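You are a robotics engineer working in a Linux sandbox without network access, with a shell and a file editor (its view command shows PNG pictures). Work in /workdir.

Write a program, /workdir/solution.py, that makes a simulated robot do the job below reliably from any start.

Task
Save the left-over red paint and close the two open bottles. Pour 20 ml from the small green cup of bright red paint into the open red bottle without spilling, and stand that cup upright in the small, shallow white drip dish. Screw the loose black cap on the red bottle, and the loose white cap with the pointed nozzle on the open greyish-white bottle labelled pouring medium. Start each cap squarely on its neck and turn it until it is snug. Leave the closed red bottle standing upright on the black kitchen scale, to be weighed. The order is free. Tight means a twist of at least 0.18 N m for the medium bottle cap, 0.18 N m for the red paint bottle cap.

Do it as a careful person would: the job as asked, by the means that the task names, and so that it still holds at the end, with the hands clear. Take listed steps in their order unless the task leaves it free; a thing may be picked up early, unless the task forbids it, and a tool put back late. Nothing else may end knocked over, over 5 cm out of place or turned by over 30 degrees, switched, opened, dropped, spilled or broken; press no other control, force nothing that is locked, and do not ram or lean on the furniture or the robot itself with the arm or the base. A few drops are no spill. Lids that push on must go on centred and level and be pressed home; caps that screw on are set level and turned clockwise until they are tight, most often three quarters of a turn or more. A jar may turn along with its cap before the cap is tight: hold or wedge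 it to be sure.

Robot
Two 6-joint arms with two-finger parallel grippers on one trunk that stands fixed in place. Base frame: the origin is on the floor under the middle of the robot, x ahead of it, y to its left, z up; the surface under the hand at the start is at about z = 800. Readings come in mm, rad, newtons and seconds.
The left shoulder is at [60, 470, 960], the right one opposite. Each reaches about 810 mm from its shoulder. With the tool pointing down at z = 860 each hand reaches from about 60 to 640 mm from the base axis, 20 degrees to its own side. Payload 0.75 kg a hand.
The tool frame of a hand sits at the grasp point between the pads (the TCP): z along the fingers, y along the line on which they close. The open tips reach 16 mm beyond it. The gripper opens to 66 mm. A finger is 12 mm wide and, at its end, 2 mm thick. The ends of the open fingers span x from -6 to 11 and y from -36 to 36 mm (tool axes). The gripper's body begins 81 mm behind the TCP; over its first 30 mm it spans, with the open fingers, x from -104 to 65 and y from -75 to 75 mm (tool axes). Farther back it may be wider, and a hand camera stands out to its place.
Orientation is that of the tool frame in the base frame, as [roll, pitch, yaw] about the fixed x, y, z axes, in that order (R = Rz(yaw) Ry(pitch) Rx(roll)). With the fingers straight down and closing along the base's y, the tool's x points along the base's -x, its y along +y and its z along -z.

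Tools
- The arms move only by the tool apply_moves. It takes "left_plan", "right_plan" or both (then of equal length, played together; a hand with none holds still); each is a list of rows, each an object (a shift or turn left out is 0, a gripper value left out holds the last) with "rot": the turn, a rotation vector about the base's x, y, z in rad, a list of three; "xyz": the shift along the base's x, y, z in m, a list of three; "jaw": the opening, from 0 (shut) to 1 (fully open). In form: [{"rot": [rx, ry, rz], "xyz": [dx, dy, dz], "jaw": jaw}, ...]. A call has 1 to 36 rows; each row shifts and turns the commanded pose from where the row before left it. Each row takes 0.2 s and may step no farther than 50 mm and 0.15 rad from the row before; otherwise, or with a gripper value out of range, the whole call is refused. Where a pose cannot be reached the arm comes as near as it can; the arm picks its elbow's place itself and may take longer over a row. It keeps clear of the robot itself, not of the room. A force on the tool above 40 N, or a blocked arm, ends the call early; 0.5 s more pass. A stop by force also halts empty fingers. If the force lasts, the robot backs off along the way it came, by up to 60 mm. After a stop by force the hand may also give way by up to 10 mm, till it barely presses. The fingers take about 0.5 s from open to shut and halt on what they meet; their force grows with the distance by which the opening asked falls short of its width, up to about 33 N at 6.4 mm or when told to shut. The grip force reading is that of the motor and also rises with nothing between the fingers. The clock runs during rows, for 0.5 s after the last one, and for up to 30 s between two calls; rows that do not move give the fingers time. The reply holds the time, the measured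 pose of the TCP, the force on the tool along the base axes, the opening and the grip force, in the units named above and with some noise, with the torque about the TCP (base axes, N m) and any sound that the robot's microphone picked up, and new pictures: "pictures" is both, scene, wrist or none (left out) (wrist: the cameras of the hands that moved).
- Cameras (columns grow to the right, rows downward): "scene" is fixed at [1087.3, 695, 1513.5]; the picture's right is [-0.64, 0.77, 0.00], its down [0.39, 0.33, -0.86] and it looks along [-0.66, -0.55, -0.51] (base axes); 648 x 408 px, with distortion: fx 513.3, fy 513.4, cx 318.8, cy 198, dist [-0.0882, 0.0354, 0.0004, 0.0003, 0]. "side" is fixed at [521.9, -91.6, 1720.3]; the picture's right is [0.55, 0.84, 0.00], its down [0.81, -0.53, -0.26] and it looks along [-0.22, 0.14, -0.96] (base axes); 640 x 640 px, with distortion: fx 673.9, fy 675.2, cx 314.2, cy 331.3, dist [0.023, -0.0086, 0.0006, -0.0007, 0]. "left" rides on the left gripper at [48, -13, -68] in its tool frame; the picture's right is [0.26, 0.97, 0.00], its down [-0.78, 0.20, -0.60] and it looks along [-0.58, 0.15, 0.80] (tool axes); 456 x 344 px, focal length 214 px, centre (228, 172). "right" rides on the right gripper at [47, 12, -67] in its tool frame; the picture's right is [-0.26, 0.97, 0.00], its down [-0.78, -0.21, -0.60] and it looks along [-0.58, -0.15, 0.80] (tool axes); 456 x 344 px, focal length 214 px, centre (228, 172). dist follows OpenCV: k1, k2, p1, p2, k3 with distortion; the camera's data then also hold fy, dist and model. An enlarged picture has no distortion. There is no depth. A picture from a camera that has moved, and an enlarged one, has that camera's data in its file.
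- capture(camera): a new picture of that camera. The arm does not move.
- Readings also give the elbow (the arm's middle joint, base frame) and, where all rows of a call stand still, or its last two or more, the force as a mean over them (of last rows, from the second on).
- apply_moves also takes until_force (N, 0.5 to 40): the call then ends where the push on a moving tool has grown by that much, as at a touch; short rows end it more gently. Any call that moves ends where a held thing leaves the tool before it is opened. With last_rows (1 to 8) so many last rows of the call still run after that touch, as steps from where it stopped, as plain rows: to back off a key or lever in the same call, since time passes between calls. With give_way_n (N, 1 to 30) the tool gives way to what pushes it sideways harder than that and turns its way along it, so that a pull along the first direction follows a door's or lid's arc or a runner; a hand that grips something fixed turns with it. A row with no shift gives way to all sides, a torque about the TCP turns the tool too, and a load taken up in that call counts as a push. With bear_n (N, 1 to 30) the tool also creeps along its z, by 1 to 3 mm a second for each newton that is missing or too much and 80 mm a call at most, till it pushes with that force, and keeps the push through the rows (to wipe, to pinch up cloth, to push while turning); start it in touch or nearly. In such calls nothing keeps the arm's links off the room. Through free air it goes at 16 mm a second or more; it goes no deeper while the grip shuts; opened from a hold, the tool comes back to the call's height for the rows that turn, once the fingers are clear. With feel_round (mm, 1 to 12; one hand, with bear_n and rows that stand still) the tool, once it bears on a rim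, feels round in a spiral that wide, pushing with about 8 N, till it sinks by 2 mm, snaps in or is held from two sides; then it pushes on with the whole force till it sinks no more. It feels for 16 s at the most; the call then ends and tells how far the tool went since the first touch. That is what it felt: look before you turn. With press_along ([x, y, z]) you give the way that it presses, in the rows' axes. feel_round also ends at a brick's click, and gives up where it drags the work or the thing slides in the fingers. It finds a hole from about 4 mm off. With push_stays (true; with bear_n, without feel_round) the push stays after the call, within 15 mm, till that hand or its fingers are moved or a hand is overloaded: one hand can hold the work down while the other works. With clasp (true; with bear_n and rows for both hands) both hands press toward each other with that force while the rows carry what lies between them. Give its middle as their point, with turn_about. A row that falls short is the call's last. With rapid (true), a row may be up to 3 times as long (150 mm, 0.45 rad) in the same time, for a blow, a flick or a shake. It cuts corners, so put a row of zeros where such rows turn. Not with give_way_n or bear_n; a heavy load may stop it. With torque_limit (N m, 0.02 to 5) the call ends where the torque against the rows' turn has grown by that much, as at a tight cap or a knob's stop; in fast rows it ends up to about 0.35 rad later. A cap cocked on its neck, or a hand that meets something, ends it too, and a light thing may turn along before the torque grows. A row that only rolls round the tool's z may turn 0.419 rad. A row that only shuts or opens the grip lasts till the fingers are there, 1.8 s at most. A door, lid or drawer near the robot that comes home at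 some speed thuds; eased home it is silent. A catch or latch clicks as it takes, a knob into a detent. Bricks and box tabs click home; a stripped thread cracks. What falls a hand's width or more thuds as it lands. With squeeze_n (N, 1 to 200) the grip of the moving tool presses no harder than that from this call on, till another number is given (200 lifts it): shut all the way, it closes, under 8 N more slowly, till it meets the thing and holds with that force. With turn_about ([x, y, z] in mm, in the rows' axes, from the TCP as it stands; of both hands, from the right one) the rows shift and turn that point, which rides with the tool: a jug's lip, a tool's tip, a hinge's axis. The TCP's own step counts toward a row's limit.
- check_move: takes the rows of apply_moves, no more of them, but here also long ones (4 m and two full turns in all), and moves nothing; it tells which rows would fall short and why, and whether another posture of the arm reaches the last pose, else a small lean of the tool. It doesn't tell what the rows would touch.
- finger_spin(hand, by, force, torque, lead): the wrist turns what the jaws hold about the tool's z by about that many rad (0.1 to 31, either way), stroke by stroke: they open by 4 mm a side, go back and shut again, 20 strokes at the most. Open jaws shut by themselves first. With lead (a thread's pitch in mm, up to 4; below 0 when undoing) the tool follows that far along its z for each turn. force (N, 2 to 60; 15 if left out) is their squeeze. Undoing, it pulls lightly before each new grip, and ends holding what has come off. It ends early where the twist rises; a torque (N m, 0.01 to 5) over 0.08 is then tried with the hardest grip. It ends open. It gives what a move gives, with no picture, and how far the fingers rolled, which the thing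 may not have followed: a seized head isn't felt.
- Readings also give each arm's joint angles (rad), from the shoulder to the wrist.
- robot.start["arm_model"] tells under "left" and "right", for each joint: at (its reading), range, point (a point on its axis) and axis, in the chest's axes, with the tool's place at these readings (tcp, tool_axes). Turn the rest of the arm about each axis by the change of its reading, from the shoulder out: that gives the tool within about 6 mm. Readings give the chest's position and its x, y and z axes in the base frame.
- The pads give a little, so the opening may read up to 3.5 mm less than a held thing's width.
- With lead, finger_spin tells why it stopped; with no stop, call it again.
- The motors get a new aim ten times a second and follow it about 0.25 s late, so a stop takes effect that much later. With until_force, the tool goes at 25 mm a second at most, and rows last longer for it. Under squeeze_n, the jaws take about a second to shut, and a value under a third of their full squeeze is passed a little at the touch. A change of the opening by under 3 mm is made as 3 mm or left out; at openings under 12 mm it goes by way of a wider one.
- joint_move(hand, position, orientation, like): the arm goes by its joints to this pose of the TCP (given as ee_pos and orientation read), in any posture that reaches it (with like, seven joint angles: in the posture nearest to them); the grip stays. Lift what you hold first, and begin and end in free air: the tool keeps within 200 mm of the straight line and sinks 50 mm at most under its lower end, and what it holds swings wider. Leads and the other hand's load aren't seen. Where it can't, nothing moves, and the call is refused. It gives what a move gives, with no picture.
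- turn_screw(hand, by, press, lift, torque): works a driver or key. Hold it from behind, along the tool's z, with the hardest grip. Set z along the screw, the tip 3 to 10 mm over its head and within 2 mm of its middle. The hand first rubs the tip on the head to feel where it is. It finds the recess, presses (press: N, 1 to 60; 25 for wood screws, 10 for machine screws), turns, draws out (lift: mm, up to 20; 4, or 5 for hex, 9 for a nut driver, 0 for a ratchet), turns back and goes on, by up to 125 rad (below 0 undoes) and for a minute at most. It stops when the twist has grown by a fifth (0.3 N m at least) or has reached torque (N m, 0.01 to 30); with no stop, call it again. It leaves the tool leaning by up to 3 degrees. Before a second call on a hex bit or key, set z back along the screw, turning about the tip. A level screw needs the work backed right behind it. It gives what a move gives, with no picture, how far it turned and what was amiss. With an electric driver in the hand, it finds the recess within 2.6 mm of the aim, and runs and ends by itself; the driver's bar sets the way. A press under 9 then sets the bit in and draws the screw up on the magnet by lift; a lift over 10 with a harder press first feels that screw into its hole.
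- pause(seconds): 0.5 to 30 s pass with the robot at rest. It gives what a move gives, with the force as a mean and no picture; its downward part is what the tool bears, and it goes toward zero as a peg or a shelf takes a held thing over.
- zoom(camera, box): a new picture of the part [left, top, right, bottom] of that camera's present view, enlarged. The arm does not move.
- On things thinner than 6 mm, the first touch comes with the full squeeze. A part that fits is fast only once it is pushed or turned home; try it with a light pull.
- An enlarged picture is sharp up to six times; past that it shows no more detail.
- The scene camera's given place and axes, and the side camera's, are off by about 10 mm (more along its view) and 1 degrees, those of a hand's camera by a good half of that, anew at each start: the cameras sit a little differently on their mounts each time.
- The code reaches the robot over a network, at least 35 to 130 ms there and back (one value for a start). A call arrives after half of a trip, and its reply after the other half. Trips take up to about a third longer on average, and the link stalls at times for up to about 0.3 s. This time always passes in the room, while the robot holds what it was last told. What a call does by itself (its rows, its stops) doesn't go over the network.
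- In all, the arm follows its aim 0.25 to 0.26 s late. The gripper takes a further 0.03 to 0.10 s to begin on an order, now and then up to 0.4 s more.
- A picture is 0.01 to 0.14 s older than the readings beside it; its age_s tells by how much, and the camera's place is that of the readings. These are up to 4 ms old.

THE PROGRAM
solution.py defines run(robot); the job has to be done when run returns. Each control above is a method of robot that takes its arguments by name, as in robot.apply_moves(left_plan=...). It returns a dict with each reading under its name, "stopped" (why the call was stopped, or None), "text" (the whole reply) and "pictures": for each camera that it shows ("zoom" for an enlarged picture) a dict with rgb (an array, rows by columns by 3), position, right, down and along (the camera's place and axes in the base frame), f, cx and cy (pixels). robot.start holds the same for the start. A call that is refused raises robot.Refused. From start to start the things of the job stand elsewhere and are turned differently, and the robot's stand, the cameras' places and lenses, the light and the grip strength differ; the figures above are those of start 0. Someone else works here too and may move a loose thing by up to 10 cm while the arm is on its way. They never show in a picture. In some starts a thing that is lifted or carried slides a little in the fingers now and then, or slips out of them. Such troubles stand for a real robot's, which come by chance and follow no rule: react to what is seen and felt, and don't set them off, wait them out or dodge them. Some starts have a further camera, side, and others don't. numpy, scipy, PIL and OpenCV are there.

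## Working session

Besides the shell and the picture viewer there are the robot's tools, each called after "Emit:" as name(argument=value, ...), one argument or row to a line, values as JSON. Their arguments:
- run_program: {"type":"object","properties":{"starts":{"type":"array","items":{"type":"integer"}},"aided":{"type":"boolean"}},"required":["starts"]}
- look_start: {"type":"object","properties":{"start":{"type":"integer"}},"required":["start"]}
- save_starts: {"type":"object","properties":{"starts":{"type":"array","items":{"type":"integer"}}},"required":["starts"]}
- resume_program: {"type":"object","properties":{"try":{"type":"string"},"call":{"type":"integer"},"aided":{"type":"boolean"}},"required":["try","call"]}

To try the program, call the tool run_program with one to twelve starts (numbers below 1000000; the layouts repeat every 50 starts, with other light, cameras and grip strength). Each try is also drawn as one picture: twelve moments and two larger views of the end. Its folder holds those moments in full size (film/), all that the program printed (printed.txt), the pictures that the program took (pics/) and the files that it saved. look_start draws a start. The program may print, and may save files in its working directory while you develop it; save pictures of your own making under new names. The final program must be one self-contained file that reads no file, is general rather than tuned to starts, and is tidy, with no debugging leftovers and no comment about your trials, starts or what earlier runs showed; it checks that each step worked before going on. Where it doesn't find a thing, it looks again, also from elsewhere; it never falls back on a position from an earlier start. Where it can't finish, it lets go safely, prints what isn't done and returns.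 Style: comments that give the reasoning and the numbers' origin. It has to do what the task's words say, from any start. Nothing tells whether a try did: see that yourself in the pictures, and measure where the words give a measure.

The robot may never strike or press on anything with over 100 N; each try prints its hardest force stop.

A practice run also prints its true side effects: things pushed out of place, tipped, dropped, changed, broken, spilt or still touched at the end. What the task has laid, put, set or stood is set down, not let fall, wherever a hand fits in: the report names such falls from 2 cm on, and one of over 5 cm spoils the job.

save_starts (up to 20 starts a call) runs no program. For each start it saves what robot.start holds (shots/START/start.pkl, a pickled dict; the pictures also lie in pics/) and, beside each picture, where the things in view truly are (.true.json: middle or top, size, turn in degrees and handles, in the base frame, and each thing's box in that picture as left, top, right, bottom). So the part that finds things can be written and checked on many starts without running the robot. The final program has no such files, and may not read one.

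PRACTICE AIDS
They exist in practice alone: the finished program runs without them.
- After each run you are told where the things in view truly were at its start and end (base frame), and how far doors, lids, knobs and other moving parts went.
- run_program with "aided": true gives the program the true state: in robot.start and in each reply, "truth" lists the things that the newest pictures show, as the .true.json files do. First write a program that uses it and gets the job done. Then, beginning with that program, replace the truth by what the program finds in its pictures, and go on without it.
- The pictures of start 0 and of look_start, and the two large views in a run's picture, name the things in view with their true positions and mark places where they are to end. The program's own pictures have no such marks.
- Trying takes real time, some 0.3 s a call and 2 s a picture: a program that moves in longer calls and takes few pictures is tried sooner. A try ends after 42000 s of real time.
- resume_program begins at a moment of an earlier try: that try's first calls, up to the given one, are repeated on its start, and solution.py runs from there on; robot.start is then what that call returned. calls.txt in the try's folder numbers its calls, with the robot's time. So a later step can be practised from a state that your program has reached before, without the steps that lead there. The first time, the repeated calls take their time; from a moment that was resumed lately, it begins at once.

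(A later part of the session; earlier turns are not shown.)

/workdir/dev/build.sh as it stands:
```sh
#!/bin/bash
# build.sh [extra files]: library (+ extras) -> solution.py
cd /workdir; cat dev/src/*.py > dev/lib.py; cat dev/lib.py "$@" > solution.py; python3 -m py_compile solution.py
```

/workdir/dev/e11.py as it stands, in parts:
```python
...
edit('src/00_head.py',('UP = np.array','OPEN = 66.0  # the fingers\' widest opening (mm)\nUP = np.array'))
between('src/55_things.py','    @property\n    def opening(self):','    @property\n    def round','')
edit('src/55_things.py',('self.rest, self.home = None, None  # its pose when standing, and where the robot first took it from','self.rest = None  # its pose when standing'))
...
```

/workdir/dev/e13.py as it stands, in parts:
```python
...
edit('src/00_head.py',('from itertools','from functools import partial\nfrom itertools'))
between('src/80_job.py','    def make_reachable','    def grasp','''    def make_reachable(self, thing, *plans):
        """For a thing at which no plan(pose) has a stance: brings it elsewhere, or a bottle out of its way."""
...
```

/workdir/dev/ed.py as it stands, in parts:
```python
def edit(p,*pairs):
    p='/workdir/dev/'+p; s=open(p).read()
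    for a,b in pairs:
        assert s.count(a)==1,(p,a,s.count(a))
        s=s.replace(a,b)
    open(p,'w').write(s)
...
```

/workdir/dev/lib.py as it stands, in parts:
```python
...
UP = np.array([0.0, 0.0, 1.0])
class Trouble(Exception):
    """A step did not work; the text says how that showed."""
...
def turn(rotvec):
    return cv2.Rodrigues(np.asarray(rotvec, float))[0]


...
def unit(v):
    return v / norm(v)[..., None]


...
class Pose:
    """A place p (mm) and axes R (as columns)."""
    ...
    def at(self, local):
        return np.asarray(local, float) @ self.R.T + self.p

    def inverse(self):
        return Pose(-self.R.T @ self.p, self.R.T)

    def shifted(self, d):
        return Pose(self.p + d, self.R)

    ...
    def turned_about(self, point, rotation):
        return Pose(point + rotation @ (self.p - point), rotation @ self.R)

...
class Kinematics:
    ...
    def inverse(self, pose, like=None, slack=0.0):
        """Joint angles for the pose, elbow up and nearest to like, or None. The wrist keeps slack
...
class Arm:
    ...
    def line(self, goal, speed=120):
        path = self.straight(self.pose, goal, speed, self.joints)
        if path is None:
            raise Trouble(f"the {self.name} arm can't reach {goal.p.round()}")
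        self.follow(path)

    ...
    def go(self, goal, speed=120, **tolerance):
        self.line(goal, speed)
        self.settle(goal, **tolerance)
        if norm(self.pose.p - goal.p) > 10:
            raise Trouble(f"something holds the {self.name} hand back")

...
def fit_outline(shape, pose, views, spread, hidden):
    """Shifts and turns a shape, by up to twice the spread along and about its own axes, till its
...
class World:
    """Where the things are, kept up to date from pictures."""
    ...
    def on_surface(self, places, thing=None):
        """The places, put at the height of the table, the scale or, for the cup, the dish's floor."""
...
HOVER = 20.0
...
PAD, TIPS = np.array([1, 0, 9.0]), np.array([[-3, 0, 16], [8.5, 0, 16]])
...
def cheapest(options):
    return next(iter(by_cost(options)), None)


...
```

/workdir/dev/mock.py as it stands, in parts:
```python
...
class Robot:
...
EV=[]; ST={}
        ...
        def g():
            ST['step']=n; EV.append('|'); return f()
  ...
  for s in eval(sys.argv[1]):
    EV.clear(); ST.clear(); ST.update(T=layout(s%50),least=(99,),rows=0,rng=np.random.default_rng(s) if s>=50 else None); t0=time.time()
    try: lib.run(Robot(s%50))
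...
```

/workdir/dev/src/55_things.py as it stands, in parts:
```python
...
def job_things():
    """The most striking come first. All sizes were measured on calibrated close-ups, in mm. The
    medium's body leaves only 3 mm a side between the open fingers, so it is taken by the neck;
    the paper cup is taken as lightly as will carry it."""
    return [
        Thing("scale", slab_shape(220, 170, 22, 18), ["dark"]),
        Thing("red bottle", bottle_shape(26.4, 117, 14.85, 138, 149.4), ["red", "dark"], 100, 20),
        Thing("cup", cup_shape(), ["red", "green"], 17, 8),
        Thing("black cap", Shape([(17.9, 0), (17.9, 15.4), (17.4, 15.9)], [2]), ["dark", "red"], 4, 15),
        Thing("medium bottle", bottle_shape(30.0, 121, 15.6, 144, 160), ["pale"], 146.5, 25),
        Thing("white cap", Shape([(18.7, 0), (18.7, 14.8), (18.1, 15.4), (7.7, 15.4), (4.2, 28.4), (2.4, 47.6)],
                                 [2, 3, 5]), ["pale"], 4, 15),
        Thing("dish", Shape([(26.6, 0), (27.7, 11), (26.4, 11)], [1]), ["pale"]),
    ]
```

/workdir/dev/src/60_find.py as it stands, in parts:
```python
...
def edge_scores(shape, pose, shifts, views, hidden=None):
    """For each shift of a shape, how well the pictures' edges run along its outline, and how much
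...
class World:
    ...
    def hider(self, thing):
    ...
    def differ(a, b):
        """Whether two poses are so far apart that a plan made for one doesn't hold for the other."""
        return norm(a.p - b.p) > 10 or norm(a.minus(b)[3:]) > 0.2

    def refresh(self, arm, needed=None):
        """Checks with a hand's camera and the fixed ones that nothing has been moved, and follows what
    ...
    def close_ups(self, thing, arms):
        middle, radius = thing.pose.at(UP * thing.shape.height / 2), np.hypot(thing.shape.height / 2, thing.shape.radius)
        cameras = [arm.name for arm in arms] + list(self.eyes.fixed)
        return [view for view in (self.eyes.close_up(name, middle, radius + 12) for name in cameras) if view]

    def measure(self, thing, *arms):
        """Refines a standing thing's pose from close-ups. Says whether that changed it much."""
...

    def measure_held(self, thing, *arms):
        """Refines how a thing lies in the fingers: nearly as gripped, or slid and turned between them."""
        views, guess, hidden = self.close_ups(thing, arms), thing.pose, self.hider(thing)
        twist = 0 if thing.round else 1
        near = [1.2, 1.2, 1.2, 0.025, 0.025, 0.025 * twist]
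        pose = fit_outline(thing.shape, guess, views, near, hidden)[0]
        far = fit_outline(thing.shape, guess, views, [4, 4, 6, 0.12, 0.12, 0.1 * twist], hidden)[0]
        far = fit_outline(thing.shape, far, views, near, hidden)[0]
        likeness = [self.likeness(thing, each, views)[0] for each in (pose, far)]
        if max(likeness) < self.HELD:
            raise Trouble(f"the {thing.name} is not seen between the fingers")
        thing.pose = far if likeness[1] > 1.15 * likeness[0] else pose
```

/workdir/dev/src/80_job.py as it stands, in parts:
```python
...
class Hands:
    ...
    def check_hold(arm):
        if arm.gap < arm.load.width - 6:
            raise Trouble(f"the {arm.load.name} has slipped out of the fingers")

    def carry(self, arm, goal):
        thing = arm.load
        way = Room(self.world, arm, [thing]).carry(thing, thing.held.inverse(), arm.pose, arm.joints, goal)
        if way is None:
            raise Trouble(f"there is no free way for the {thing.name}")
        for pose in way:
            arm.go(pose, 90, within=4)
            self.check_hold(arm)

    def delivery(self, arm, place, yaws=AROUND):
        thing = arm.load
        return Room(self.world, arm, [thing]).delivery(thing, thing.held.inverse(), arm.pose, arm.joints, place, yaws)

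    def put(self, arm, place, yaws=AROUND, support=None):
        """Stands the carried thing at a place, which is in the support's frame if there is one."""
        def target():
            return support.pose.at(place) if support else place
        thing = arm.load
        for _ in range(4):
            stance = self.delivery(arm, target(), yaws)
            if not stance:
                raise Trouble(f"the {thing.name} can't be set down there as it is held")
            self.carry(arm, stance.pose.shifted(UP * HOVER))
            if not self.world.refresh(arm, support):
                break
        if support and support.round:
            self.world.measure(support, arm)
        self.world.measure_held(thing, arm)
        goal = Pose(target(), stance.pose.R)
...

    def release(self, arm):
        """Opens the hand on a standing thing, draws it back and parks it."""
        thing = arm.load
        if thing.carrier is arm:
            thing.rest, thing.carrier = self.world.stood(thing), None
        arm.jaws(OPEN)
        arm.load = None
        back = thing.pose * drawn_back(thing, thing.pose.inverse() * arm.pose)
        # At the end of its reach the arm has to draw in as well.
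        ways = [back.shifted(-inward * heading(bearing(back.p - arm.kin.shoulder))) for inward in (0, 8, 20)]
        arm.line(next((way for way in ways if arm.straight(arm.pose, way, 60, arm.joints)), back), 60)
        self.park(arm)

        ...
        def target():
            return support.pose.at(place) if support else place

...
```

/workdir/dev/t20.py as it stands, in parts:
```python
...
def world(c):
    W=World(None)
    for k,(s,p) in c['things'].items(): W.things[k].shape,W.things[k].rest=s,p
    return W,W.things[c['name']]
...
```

```bash
cd /workdir/dev; cat ed.py; python3 - <<'EOF'
p='src/60_find.py'
s=open(p).read()
i=s.index('    def measure_held(')
s=s[:i]+'''    def measure_held(self, thing, *arms):
        """Refines how a thing lies in the fingers: nearly as gripped, or slid down and turned between
        them. Says whether that changed its pose much."""
        views, guess, hidden = self.close_ups(thing, arms), thing.pose, self.hider(thing)
        tool, twist = thing.carrier.pose, 0 if thing.round else 1
        across, slid = unit(np.cross(tool.R[:, 1], guess.axis)), []
        shifts = np.array([a * across + b * guess.axis for a in np.arange(-8, 9, 2) for b in np.arange(-6, 7, 1.5)])
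        # Each step of the turn moves the thing's far end by 3.5 mm, about what the outline can be off and still score.
        for drop, angle in product((0, 12, 24), np.arange(-8, 9) * 3.5 / max(thing.shape.height, 45)):
            pose = guess.shifted(-drop * guess.axis).turned_about(tool.at(PAD), turn(tool.R[:, 1] * angle))
            total, sight = edge_scores(thing.shape, pose, shifts, views, hidden)
            score = total / (sight + 0.3)
            slid.append((-score.max(), pose.shifted(shifts[score.argmax()])))
        near = fit_outline(thing.shape, guess, views, [1.2, 1.2, 1.2, 0.025, 0.025, 0.025 * twist], hidden)[0]
        far = fit_outline(thing.shape, cheapest(slid)[1], views, [1.5, 1.5, 1.5, 0.04, 0.04, 0.1 * twist], hidden)[0]
        likeness = [self.likeness(thing, each, views)[0] for each in (near, far)]
        if max(likeness) < self.HELD:
            raise Trouble(f"the {thing.name} is not seen between the fingers")
        thing.pose = far if likeness[1] > 1.15 * likeness[0] else near
        return self.differ(thing.pose, guess)


'''
open(p,'w').write(s)
p='src/80_job.py'
s=open(p).read()
i=s.index('        thing = arm.load\n        for _ in range(4):\n            stance = self.delivery')
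j=s.index('    def release(')
s=s[:i]+'''        thing = arm.load
        for _ in range(6):
            stance = self.delivery(arm, target(), yaws)
            if not stance:
                raise Trouble(f"the {thing.name} can't be set down there as it is held")
            self.carry(arm, stance.pose.shifted(UP * HOVER))
            if self.world.refresh(arm, support) or self.world.measure_held(thing, arm):
                continue
            if support and support.round:
                self.world.measure(support, arm)
            goal, grip = Pose(target(), stance.pose.R), thing.held.inverse()
            # Lined up closely above the dish's rim; inside it only roughly, as a jerk could lift the cup out.
            for height, within in ((13, 1), (5, 2.5)):
                arm.go(goal.shifted(UP * height) * grip, 25, within=within, height=2 * within, point=thing.held.p)
            for _ in range(3):
                arm.line(goal.shifted(-UP * 1.5) * grip, 15)
                if thing.pose.p[2] < goal.p[2] + 1:
                    break
            self.check_hold(arm)
            # What has met something on its way down stays high, or has turned between the fingers.
            self.world.measure_held(thing, arm)
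            if thing.upright and thing.pose.p[2] < goal.p[2] + 4:
                return self.release(arm)
            arm.line(arm.pose.shifted(UP * HOVER), 30)
        raise Trouble(f"the {thing.name} doesn't come to stand where it should")

'''+s[j:]
open(p,'w').write(s)
p='src/55_things.py'
s=open(p).read()
s=s.replace('["red", "dark"], 100, 20)','["red", "dark"], 100, 28)')
open(p,'w').write(s)
EOF
cat mock_extra.py; sed -n 1,75p mock.py
```

```text
def edit(p,*pairs):
    p='/workdir/dev/'+p; s=open(p).read()
    for a,b in pairs:
        assert s.count(a)==1,(p,a,s.count(a))
        s=s.replace(a,b)
    open(p,'w').write(s)
def between(p,a,b,new):
    p='/workdir/dev/'+p; s=open(p).read(); i=s.index(a); j=s.index(b,i) if b else len(s)
    open(p,'w').write(s[:i]+new+s[j:])
def bear(self,n,angle=0,**k):
    if not angle:
        if self.load.carrier is self:
            b=[a.load for a in ST['job'].arms.values() if a is not self][0]
            self.follow([self.kin.inverse(self.pose.shifted(UP*(b.pose.p[2]+b.shape.height-9.4-self.load.pose.p[2])),self.joints)]); ST['tw']=0
        return None
    stop=ST['tw']+angle>4.8; angle=min(angle,max(0.04,4.8-ST['tw']))
    self.follow([self.joints+self.roll(angle)]); ST['tw']+=angle
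    return 'torque grew' if stop else None
Arm.bear=bear
"""Planner test with ideal arms and perfect knowledge."""
from layouts import *
import lib, traceback
TRUE={'scale':'kitchen scale','cup':'red paint cup','dish':'shallow drip dish','red bottle':'red paint bottle','medium bottle':'pouring medium bottle','black cap':'red paint bottle cap','white cap':'medium bottle cap'}
class Robot:
    class Refused(Exception): pass
    def __init__(s,start): s.start=pickle.load(open(f'/workdir/shots/{start}/start.pkl','rb'))
    def pause(s,seconds): return {}
EV=[]; ST={}
def joints(self):
    if not hasattr(self,'q'): self.q=Arm.read_joints0(self); self.g=66
    return self.q.copy()
Arm.read_joints0=Arm.read_joints; Arm.read_joints=lambda self,pose=None: joints(self)
Arm.gap=property(lambda self:(joints(self),self.g)[1])
def follow(self,path,rest=1):
    W=ST['job'].world
    room=Room(W,self,[self.load] if self.load else [])
    for q in path:
        if (q<self.kin.low).any() or (q>self.kin.high).any(): EV.append('RANGE')
        if not ST.get('close'):
            c=room.clearance(q,self.g)
            if c<ST['least'][0] and not (self.g==66 and c>-3 and -self.kin.forward(q).axis[2]<0.2 and self.kin.forward(q).p[2]<900 or self.kin.forward(q).p[2]>950 and ST['step'].startswith('close') and c>-3): ST['least']=(float(round(c,1)),ST['step'],self.name)
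        self.command=self.q=np.array(q); ST['rows']+=1
Arm.follow=Arm.play=follow
Arm.reset=lambda self,q: follow(self,[q])
def jaws(self,gap,squeeze=200):
    self.g=gap
    if gap==0:
        t=self.load
        if t.carrier: self.g=35.; return
        z=t.pose.inverse().at(self.pose.at(PAD))[2]
        self.g=2*np.interp(z,t.shape.heights,t.shape.radii.mean(1))-2
        EV.append('%s:%s%.1f'%(self.name[0].upper(),t.name.split()[0][:3],np.arccos(-self.pose.axis[2].clip(-1,1))))
Arm.jaws=jaws
Eyes.look=lambda *a: None
def survey(self):
    [a.reset(a.parking) for a in self.arms.values()]; self.ready=True
Eyes.survey=survey
def find_all(self,*a):
    for n,t in self.things.items():
        if t.pose is None and not t.joined:
            d=ST['T'][TRUE[n]]; t.pose=Pose(np.r_[d['centre'][:2],800],rot_z(np.radians(d.get('yaw',0)+{'cup':19,'scale':90}.get(n,0))))
    rng=ST['rng']
    if rng and not ST.get('moved'):
        ST['moved']=1
        t=self.things[rng.choice(['cup','red bottle','medium bottle','black cap','white cap','dish'])]
        for _ in range(100):
            p=t.pose.p+heading(rng.uniform(0,6.3))*rng.uniform(40,100); sc=self.things['scale'].pose.p
            if sc[0]-150+t.shape.radius<p[0]<sc[0]+200 and all(norm(o.pose.at(o.shape.skin)[:,:2]-p[:2]).min()>t.shape.radius+15 for o in self.others(t)) and self.on_surface(p)[2]==800:
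                t.pose=Pose(p,t.pose.R); EV.append('moved '+t.name); break
World.find_all=find_all; Eyes.quarters=lambda *a:[]
World.refresh=lambda *a,**k: False
World.measure=lambda *a,**k: None
World.measure_held=lambda *a,**k: None
Job.weigh=lambda *a: 150+27*ST.get('poured',0)
def dose(self,arm,pouring,poured,first):
    ST['poured']=1
    self.tip(arm,pouring,0,60,20); EV.append('q45=%.1f,%.1f'%tuple(arm.joints[3:5])); self.tip(arm,pouring,60,80,20); self.tip(arm,pouring,80,0,20)
Job.dose=dose
exec(open('/workdir/dev/mock_extra.py').read())
_lk=Planner.lookouts
def lk(*a):
    q=list(_lk(*a))
    if len(q)<2: EV.append('LOOKOUTS%d'%len(q))
    return q
Planner.lookouts=lk
_steps=Job.steps
def steps(self):
    ST['job']=self
    def wrap_(n,f):
        def g():
            ST['step']=n; EV.append('|'); return f()
        return g
    return [(n,wrap_(n,f)) for n,f in _steps(self)]
Job.steps=steps
```

```bash
cd /workdir/dev; python3 - <<'EOF'
from ed import *
edit('mock.py',("World.measure_held=lambda *a,**k: None","""def measure_held(self,t,*arms):
    rng=ST['rng']; g=t.pose
    if not rng or not ST.get('slides') or rng.random()>0.3 or g.p[2]<self.on_surface(g.p,t)[2]+12: return False
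    ST['slides']-=1
    tool=t.carrier.pose; ang,drop={'cup':(.27,5),'red bottle':(.07,20),'medium bottle':(.05,5)}.get(t.name,(.56,1))
    ang*=rng.choice([-1,1])*rng.uniform(.5,1); EV.append('SLIDE %s %.2f'%(t.name,ang))
    t.pose=g.shifted(-g.axis*drop*rng.uniform(.5,1)).turned_about(tool.at(PAD),turn(tool.R[:,1]*ang))
    return self.differ(t.pose,g)
World.measure_held=measure_held"""),
("rows=0,rng","rows=0,slides=3*(s>=100),rng"),
("if rng and not ST.get('moved'):","if rng and not ST.get('moved') and not ST['slides']>0 and 'slid' not in ST:"),
("    rng=ST['rng']\n    if rng and not ST.get('moved')","    rng=ST['rng']\n    if ST['slides']: ST['slid']=1\n    if rng and not ST.get('moved')"))
EOF
cat mockall.sh; cd /workdir; dev/build.sh; dev/mockall.sh 100 116 | cut -c1-420
```

```text
#!/bin/bash
# mockall.sh from to
cd /workdir/dev; export OMP_NUM_THREADS=1 OPENBLAS_NUM_THREADS=1
python3 mock.py "range($1,$2,2)" > m_a.txt 2>&1 &
python3 mock.py "range($1+1,$2,2)" > m_b.txt 2>&1; wait
cat m_a.txt m_b.txt | grep -v "ml poured" | sed 's/ q45=[-0-9.,]*//; s/ rows / /' | cut -c1-210
100 | | L:red0.0 L:cup0.3 SLIDE cup -0.27 | | L:red0.0 L:red1.5 R:bla0.0 | L:red0.0 SLIDE red bottle -0.06 | R:med0.6 L:med1.5 R:whi0.0 | R:med0.6 | (4.0, 'stand the cup in the dish', 'left') 1198 35s
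102 | | L:red0.3 SLIDE red bottle 0.06 L:cup0.3 | | L:red0.0 SLIDE red bottle 0.04 L:red1.5 R:bla0.0 | L:red0.0 | R:med0.0 SLIDE medium bottle 0.04 L:med1.5 R:whi0.0 | R:med0.3 | (4.0, 'pour 20 ml into the red 
Trying to pour 20 ml into the red bottle: the arm can't tilt the cup so far
104 | | L:red0.0 L:cup0.0 SLIDE cup -0.19 | L:cup0.0 | | L:med0.9 SLIDE medium bottle -0.04 L:red0.0 SLIDE red bottle 0.05 L:red1.5 R:bla0.0 | L:red0.0 | L:med0.3 L:med1.5 R:whi0.0 | R:med0.3 | (4.0, 'stand the
106 | | L:red0.3 L:cup0.0 SLIDE cup 0.27 | | L:red0.0 L:red1.5 R:bla0.0 | L:red0.0 SLIDE red bottle -0.07 SLIDE red bottle 0.06 | R:med0.3 L:med1.5 R:whi0.0 | R:med0.3 | (4.0, 'pour 20 ml into the red bottle', 
Trying to close the medium bottle: the white cap sits askew in the fingers
108 | | L:red0.6 L:cup0.0 SLIDE cup -0.17 | | L:red0.0 L:red1.5 R:bla0.0 | L:red0.0 | R:med0.0 SLIDE medium bottle -0.05 L:med1.5 R:whi0.0 SLIDE white cap -0.52 | L:med1.5 R:whi0.0 | R:med0.0 | (4.0, 'pour 20 m
Trying to close the medium bottle: the white cap sits askew in the fingers
110 | | L:red0.3 L:cup0.6 | | R:bla0.6 L:red0.0 L:red1.5 R:bla0.0 | L:red0.0 | L:med1.5 R:whi0.0 SLIDE white cap 0.42 | L:med1.5 R:whi0.0 | | (4.0, 'pour 20 ml into the red bottle', 'left') 1479 76s
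112 | | L:red0.3 SLIDE red bottle 0.06 SLIDE red bottle 0.05 SLIDE red bottle 0.06 L:cup0.0 | | L:red0.0 L:red1.5 R:bla0.0 | L:red0.0 | R:med0.0 L:med1.5 R:whi0.0 | R:med0.3 | (4.0, 'stand the cup in the dish',
114 | | L:red0.6 L:cup0.0 | | L:red0.0 L:red1.5 R:bla0.0 | L:red0.0 | R:med0.0 SLIDE medium bottle -0.04 L:med1.5 R:whi0.0 | R:med0.0 | (4.0, 'stand the cup in the dish', 'left') 1225 52s
Trying to pour 20 ml into the red bottle: the arm can't tilt the cup so far
101 | | L:red0.3 R:cup0.3 L:cup0.6 SLIDE cup -0.25 | L:cup0.6 | | L:red0.0 L:red1.5 R:bla0.0 | L:red0.0 | R:med0.3 L:med1.5 R:whi0.0 | R:med0.3 | (4.0, 'pour 20 ml into the red bottle', 'right') 1512 62s
103 | | L:red0.3 L:cup0.0 SLIDE cup 0.25 | SLIDE cup 0.22 | L:red0.0 L:red1.5 R:bla0.0 | L:red0.0 | R:med0.3 SLIDE medium bottle -0.05 L:med1.5 R:whi0.0 | R:med0.3 | (4.0, 'stand the cup in the dish', 'left') 1
105 | | L:red0.0 L:cup0.0 SLIDE cup 0.19 | L:cup0.6 | L:bla0.6 L:red0.0 SLIDE red bottle 0.04 L:red1.5 R:bla0.0 | L:red0.0 | L:med1.5 R:whi0.0 | | (4.0, 'stand the cup in the dish', 'left') 1305 60s
Trying to close the red bottle: the black cap sits askew in the fingers
Trying to close the red bottle: the black cap sits askew in the fingers
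107 | | L:red0.6 L:cup0.6 | | L:red0.3 SLIDE red bottle -0.07 L:red1.5 R:bla0.0 SLIDE black cap -0.29 | L:red1.5 R:bla0.0 SLIDE black cap 0.31 | L:red1.5 R:bla0.0 | L:red0.3 | R:med0.3 L:med1.5 R:whi0.0 | | (4.
109 | | L:red0.6 L:cup0.6 | | L:red0.0 SLIDE red bottle 0.05 L:red1.5 R:bla0.0 | L:red0.0 | R:med0.6 L:med1.5 R:whi0.0 | R:med0.6 SLIDE medium bottle -0.04 | (4.4, 'pour 20 ml into the red bottle', 'left') 1216
Trying to close the red bottle: the black cap can't be set down there as it is held
111 | | L:red0.3 SLIDE red bottle 0.05 L:cup0.3 | | L:bla0.6 SLIDE black cap -0.37 SLIDE black cap 0.39 | L:red0.0 L:red1.5 R:bla0.0 | L:red0.0 | R:med0.0 L:med1.5 R:whi0.0 | R:med0.0 | (4.0, 'pour 20 ml into t
113 | | L:red0.6 SLIDE red bottle 0.04 L:cup0.0 | SLIDE cup -0.14 L:cup0.6 | L:red0.0 SLIDE red bottle -0.06 L:red1.5 R:bla0.0 | L:red0.0 | R:med0.0 L:med1.5 R:whi0.0 | R:med0.0 | (4.0, 'pour 20 ml into the red
Trying to close the red bottle: the black cap sits askew in the fingers
115 | | L:red0.0 L:cup0.0 | | L:red0.0 SLIDE red bottle 0.05 L:red1.5 R:bla0.0 SLIDE black cap 0.41 | L:red1.5 R:bla0.0 | L:red0.0 | R:med0.3 L:med1.5 R:whi0.0 | R:med0.3 | (4.0, 'stand the cup in the dish', 'l
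```

```bash
cd /workdir; cat > dev/noside.py <<'EOF'

_run2=run
def run(robot):
    robot.start['pictures'].pop('side',None)
    print(list(robot.start['pictures']))
    _run2(robot)
EOF
dev/build.sh dev/dbg.py dev/noside.py
```

```text
(no output)
```

Emit:
run_program(
  starts=[77,78,79,80],
  aided=true,
)

```text
start 77: the program ran to its end; ended at 1393 s after 774 calls; force stops 2, the hardest at 40 N; side effects: bottle red is still touched; bottle red/cap is still touched; picture: runs/037_start77/film.png
truly, at the start (base frame, mm): red paint cup middle [341.0, 45.0, 827.0], turned -48.0 degrees; red paint bottle middle [342.0, -72.0, 874.0], turned -107.0 degrees; shallow drip dish middle [476.0, 36.0, 806.0], turned 157.0 degrees; pouring medium bottle middle [454.0, -238.0, 880.0], turned 98.0 degrees; kitchen scale pan top [398.0, 250.0, 818.0], turned -90.0 degrees; medium bottle cap middle [370.0, -250.0, 823.0], turned -90.0 degrees; turntable middle [400.0, 680.0, 866.0], turned to -0.0 degrees (shut 0.0, open 360.0); red paint bottle cap middle [360.0, -140.0, 808.0], turned -90.0 degrees; turntable base middle [400.0, 680.0, 826.0], turned -90.0 degrees; kitchen scale middle [380.0, 250.0, 809.0], turned -90.0 degrees
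truly, at the end (base frame, mm): red paint cup middle [472.0, 35.0, 831.0], turned 55.0 degrees; red paint bottle middle [393.0, -35.0, 875.0], turned -111.0 degrees; shallow drip dish middle [472.0, 34.0, 806.0], turned 153.0 degrees; pouring medium bottle middle [454.0, -238.0, 880.0], turned 98.0 degrees; kitchen scale pan top [398.0, 250.0, 818.0], turned -90.0 degrees; red paint bottle cap middle [377.0, -36.0, 996.0], turned -65.0 degrees; medium bottle cap middle [370.0, -250.0, 823.0], turned -90.0 degrees; kitchen scale tare button middle [294.0, 195.0, 819.0], slid to -0.0 (shut 0.0, open 2.0); airbrush middle [610.0, -141.0, 806.0], turned 82.0 degrees; airbrush trigger middle [643.0, -135.0, 807.0], slid to -0.0 (shut 0.0, open 4.0); kitchen scale middle [380.0, 250.0, 809.0], turned -90.0 degrees; navy paint cup middle [682.0, 213.0, 827.0], turned -90.0 degrees; salmon paint cup middle [647.0, 300.0, 827.0], turned -90.0 degrees; wet painting middle [818.0, -29.0, 826.0], turned -96.0 degrees
truly, parts that move: turntable turns from 0 (shut) to 360 (open) degrees: -0 at the start, -0 to -0 on the way, -0 at the end; kitchen scale tare button slides from 0 (shut) to 2 (open) mm: -0 at the start, -0 to -0 on the way, -0 at the end; airbrush trigger slides from 0 (shut) to 4 (open) mm: -0 at the start, -0 to -0 on the way, -0 at the end
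['scene', 'right', 'left']
18.8 ml poured
Trying to close the red bottle: the black cap sits askew in the fingers
Trying to close the red bottle: the black cap sits askew in the fingers
Trying to close the red bottle: the black cap sits askew in the fingers
Trying to close the red bottle: the black cap sits askew in the fingers
Trying to close the red bottle: the right arm was stopped in row 3 (right hand): the force on the tool passed its limit at 40 N (the readings are from after the stop); the commanded pose is now the measured one
Keeping hold rather than dropping anything: the right arm was stopped in row 5 (right hand): the force on the tool passed its limit at 40 N (the readings are from after the stop); the commanded pose is now the measured one
Not done: close the red bottle; stand the red bottle on the scale; close the medium bottle; put the medium bottle back; see that all is still in place
time 1393.2 calls 774 pics 258 cpu 240

start 78: the program ran to its end; ended at 856 s after 412 calls; force stops 0; side effects: none; picture: runs/037_start78/film.png
truly, at the start (base frame, mm): red paint cup middle [386.0, 94.0, 827.0], turned -177.0 degrees; red paint bottle middle [415.0, 1.0, 874.0], turned 9.0 degrees; shallow drip dish middle [569.0, 168.0, 806.0], turned -67.0 degrees; pouring medium bottle middle [452.0, -183.0, 880.0], turned -7.0 degrees; kitchen scale pan top [398.0, 300.0, 818.0], turned -90.0 degrees; red paint bottle cap middle [360.0, -90.0, 808.0], turned -90.0 degrees; kitchen scale tare button middle [294.0, 245.0, 819.0], slid to -0.0 (shut 0.0, open 2.0); medium bottle cap middle [370.0, -200.0, 823.0], turned -90.0 degrees; kitchen scale middle [380.0, 300.0, 809.0], turned -90.0 degrees
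truly, at the end (base frame, mm): red paint cup middle [567.0, 169.0, 831.0], turned 161.0 degrees; red paint bottle middle [320.0, 17.0, 874.0], turned -12.0 degrees; shallow drip dish middle [569.0, 169.0, 806.0], turned -67.0 degrees; pouring medium bottle middle [452.0, -183.0, 880.0], turned -7.0 degrees; kitchen scale pan top [398.0, 300.0, 818.0], turned -90.0 degrees; small empty cup middle [300.0, -610.0, 827.0], turned -90.0 degrees; kitchen scale middle [380.0, 300.0, 809.0], turned -90.0 degrees; kitchen scale tare button middle [294.0, 245.0, 819.0], slid to -0.0 (shut 0.0, open 2.0); turntable middle [400.0, 730.0, 866.0], turned to -0.0 degrees (shut 0.0, open 360.0); turntable base middle [400.0, 730.0, 826.0], turned -90.0 degrees; medium bottle cap middle [370.0, -200.0, 823.0], turned -90.0 degrees; empty pouring cup middle [620.0, 520.0, 842.0], turned -90.0 degrees; yellow paint bottle cap middle [340.0, -880.0, 944.0], turned -89.0 degrees; air hose middle [591.0, -566.0, 804.0]
truly, parts that move: kitchen scale tare button slides from 0 (shut) to 2 (open) mm: -0 at the start, -0 to -0 on the way, -0 at the end; turntable turns from 0 (shut) to 360 (open) degrees: -0 at the start, -0 to -0 on the way, -0 at the end; airbrush trigger slides from 0 (shut) to 4 (open) mm: -0 at the start, -0 to -0 on the way, -0 at the end
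['scene', 'right', 'left']
19.5 ml poured
Trying to close the red bottle: the red bottle is not seen standing where it should
Trying to close the red bottle: the red bottle is not seen standing where it should
Trying to close the red bottle: the red bottle is no longer where it was
Trying to close the red bottle: the red bottle is no longer where it was
Trying to close the red bottle: the red bottle is no longer where it was
Not done: close the red bottle; stand the red bottle on the scale; close the medium bottle; put the medium bottle back; see that all is still in place
time 856.0 calls 412 pics 154 cpu 185

start 79: the program ran to its end; ended at 1354 s after 831 calls; force stops 0; side effects: none; picture: runs/037_start79/film.png
truly, at the start (base frame, mm): red paint cup middle [419.0, 147.0, 827.0], turned 79.0 degrees; red paint bottle middle [306.0, 84.0, 874.0], turned 67.0 degrees; shallow drip dish middle [604.0, 153.0, 806.0], turned 72.0 degrees; pouring medium bottle middle [440.0, -71.0, 880.0], turned -102.0 degrees; kitchen scale pan top [398.0, 350.0, 818.0], turned -90.0 degrees; red paint bottle cap middle [360.0, -40.0, 808.0], turned -90.0 degrees; medium bottle cap middle [370.0, -150.0, 823.0], turned -90.0 degrees; kitchen scale tare button middle [294.0, 295.0, 819.0], slid to -0.0 (shut 0.0, open 2.0); kitchen scale middle [380.0, 350.0, 809.0], turned -90.0 degrees
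truly, at the end (base frame, mm): red paint cup middle [603.0, 149.0, 831.0], turned -35.0 degrees; red paint bottle middle [401.0, 349.0, 892.0], turned 106.0 degrees; shallow drip dish middle [602.0, 151.0, 806.0], turned 68.0 degrees; pouring medium bottle middle [442.0, -72.0, 880.0], turned -111.0 degrees; kitchen scale pan top [398.0, 350.0, 818.0], turned -90.0 degrees; red paint bottle cap middle [401.0, 349.0, 962.0], turned -126.0 degrees; small empty cup middle [300.0, -560.0, 827.0], turned -90.0 degrees; kitchen scale middle [380.0, 350.0, 809.0], turned -90.0 degrees; kitchen scale tare button middle [294.0, 295.0, 819.0], slid to -0.0 (shut 0.0, open 2.0); yellow paint bottle cap middle [340.0, -830.0, 944.0], turned -89.0 degrees; turquoise paint bottle cap middle [450.0, -830.0, 944.0], turned -68.0 degrees; air hose middle [591.0, -515.0, 804.0]; empty pouring cup middle [620.0, 570.0, 842.0], turned -90.0 degrees; yellow paint bottle middle [340.0, -830.0, 874.0], turned -89.0 degrees
truly, parts that move: kitchen scale tare button slides from 0 (shut) to 2 (open) mm: -0 at the start, -0 to -0 on the way, -0 at the end; turntable turns from 0 (shut) to 360 (open) degrees: -0 at the start, -0 to -0 on the way, -0 at the end; airbrush trigger slides from 0 (shut) to 4 (open) mm: -0 at the start, -0 to -0 on the way, -0 at the end
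['scene', 'right', 'left']
Trying to pour 20 ml into the red bottle: the red bottle is no longer where it was
19.5 ml poured
Trying to stand the cup in the dish: the cup doesn't stand squarely in the dish
Trying to stand the cup in the dish: the cup can't be set down there as it is held
Trying to stand the cup in the dish: the cup can't be set down there as it is held
Trying to close the red bottle: the black cap sits askew in the fingers
time 1352.8 calls 831 pics 265 cpu 224

start 80: the program ran to its end; ended at 898 s after 509 calls; force stops 0; side effects: none; picture: runs/037_start80/film.png
truly, at the start (base frame, mm): red paint cup middle [400.0, 36.0, 827.0], turned 161.0 degrees; red paint bottle middle [295.0, -67.0, 874.0], turned 101.0 degrees; shallow drip dish middle [488.0, 97.0, 806.0], turned 63.0 degrees; pouring medium bottle middle [471.0, -97.0, 880.0], turned -175.0 degrees; kitchen scale pan top [398.0, 250.0, 818.0], turned -90.0 degrees; red paint bottle cap middle [360.0, -140.0, 808.0], turned -90.0 degrees; kitchen scale tare button middle [294.0, 195.0, 819.0], slid to -0.0 (shut 0.0, open 2.0); medium bottle cap middle [370.0, -250.0, 823.0], turned -90.0 degrees; kitchen scale middle [380.0, 250.0, 809.0], turned -90.0 degrees
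truly, at the end (base frame, mm): red paint cup middle [487.0, 97.0, 831.0], turned 175.0 degrees; red paint bottle middle [399.0, 254.0, 892.0], turned 139.0 degrees; shallow drip dish middle [488.0, 97.0, 806.0], turned 63.0 degrees; pouring medium bottle middle [471.0, -96.0, 880.0], turned -179.0 degrees; kitchen scale pan top [398.0, 250.0, 818.0], turned -90.0 degrees; red paint bottle cap middle [399.0, 254.0, 962.0], turned 171.0 degrees; turntable middle [400.0, 680.0, 866.0], turned to -0.0 degrees (shut 0.0, open 360.0); small empty cup middle [300.0, -660.0, 827.0], turned -90.0 degrees; kitchen scale middle [380.0, 250.0, 809.0], turned -90.0 degrees; turntable base middle [400.0, 680.0, 826.0], turned -90.0 degrees; kitchen scale tare button middle [294.0, 195.0, 819.0], slid to -0.0 (shut 0.0, open 2.0); medium bottle cap middle [471.0, -96.0, 972.0], turned 27.0 degrees
truly, parts that move: kitchen scale tare button slides from 0 (shut) to 2 (open) mm: -0 at the start, -0 to -0 on the way, -0 at the end; turntable turns from 0 (shut) to 360 (open) degrees: -0 at the start, -0 to -0 on the way, -0 at the end; airbrush trigger slides from 0 (shut) to 4 (open) mm: -0 at the start, -0 to -0 on the way, -0 at the end
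['scene', 'right', 'left']
20.3 ml poured
Trying to stand the red bottle on the scale: the left arm was stopped in row 7 (left hand): the held thing left the tool; the commanded pose is now the measured one
Trying to close the medium bottle: the right arm was stopped in row 7 (right hand): the held thing left the tool; the commanded pose is now the measured one
time 896.8 calls 509 pics 167 cpu 151
```

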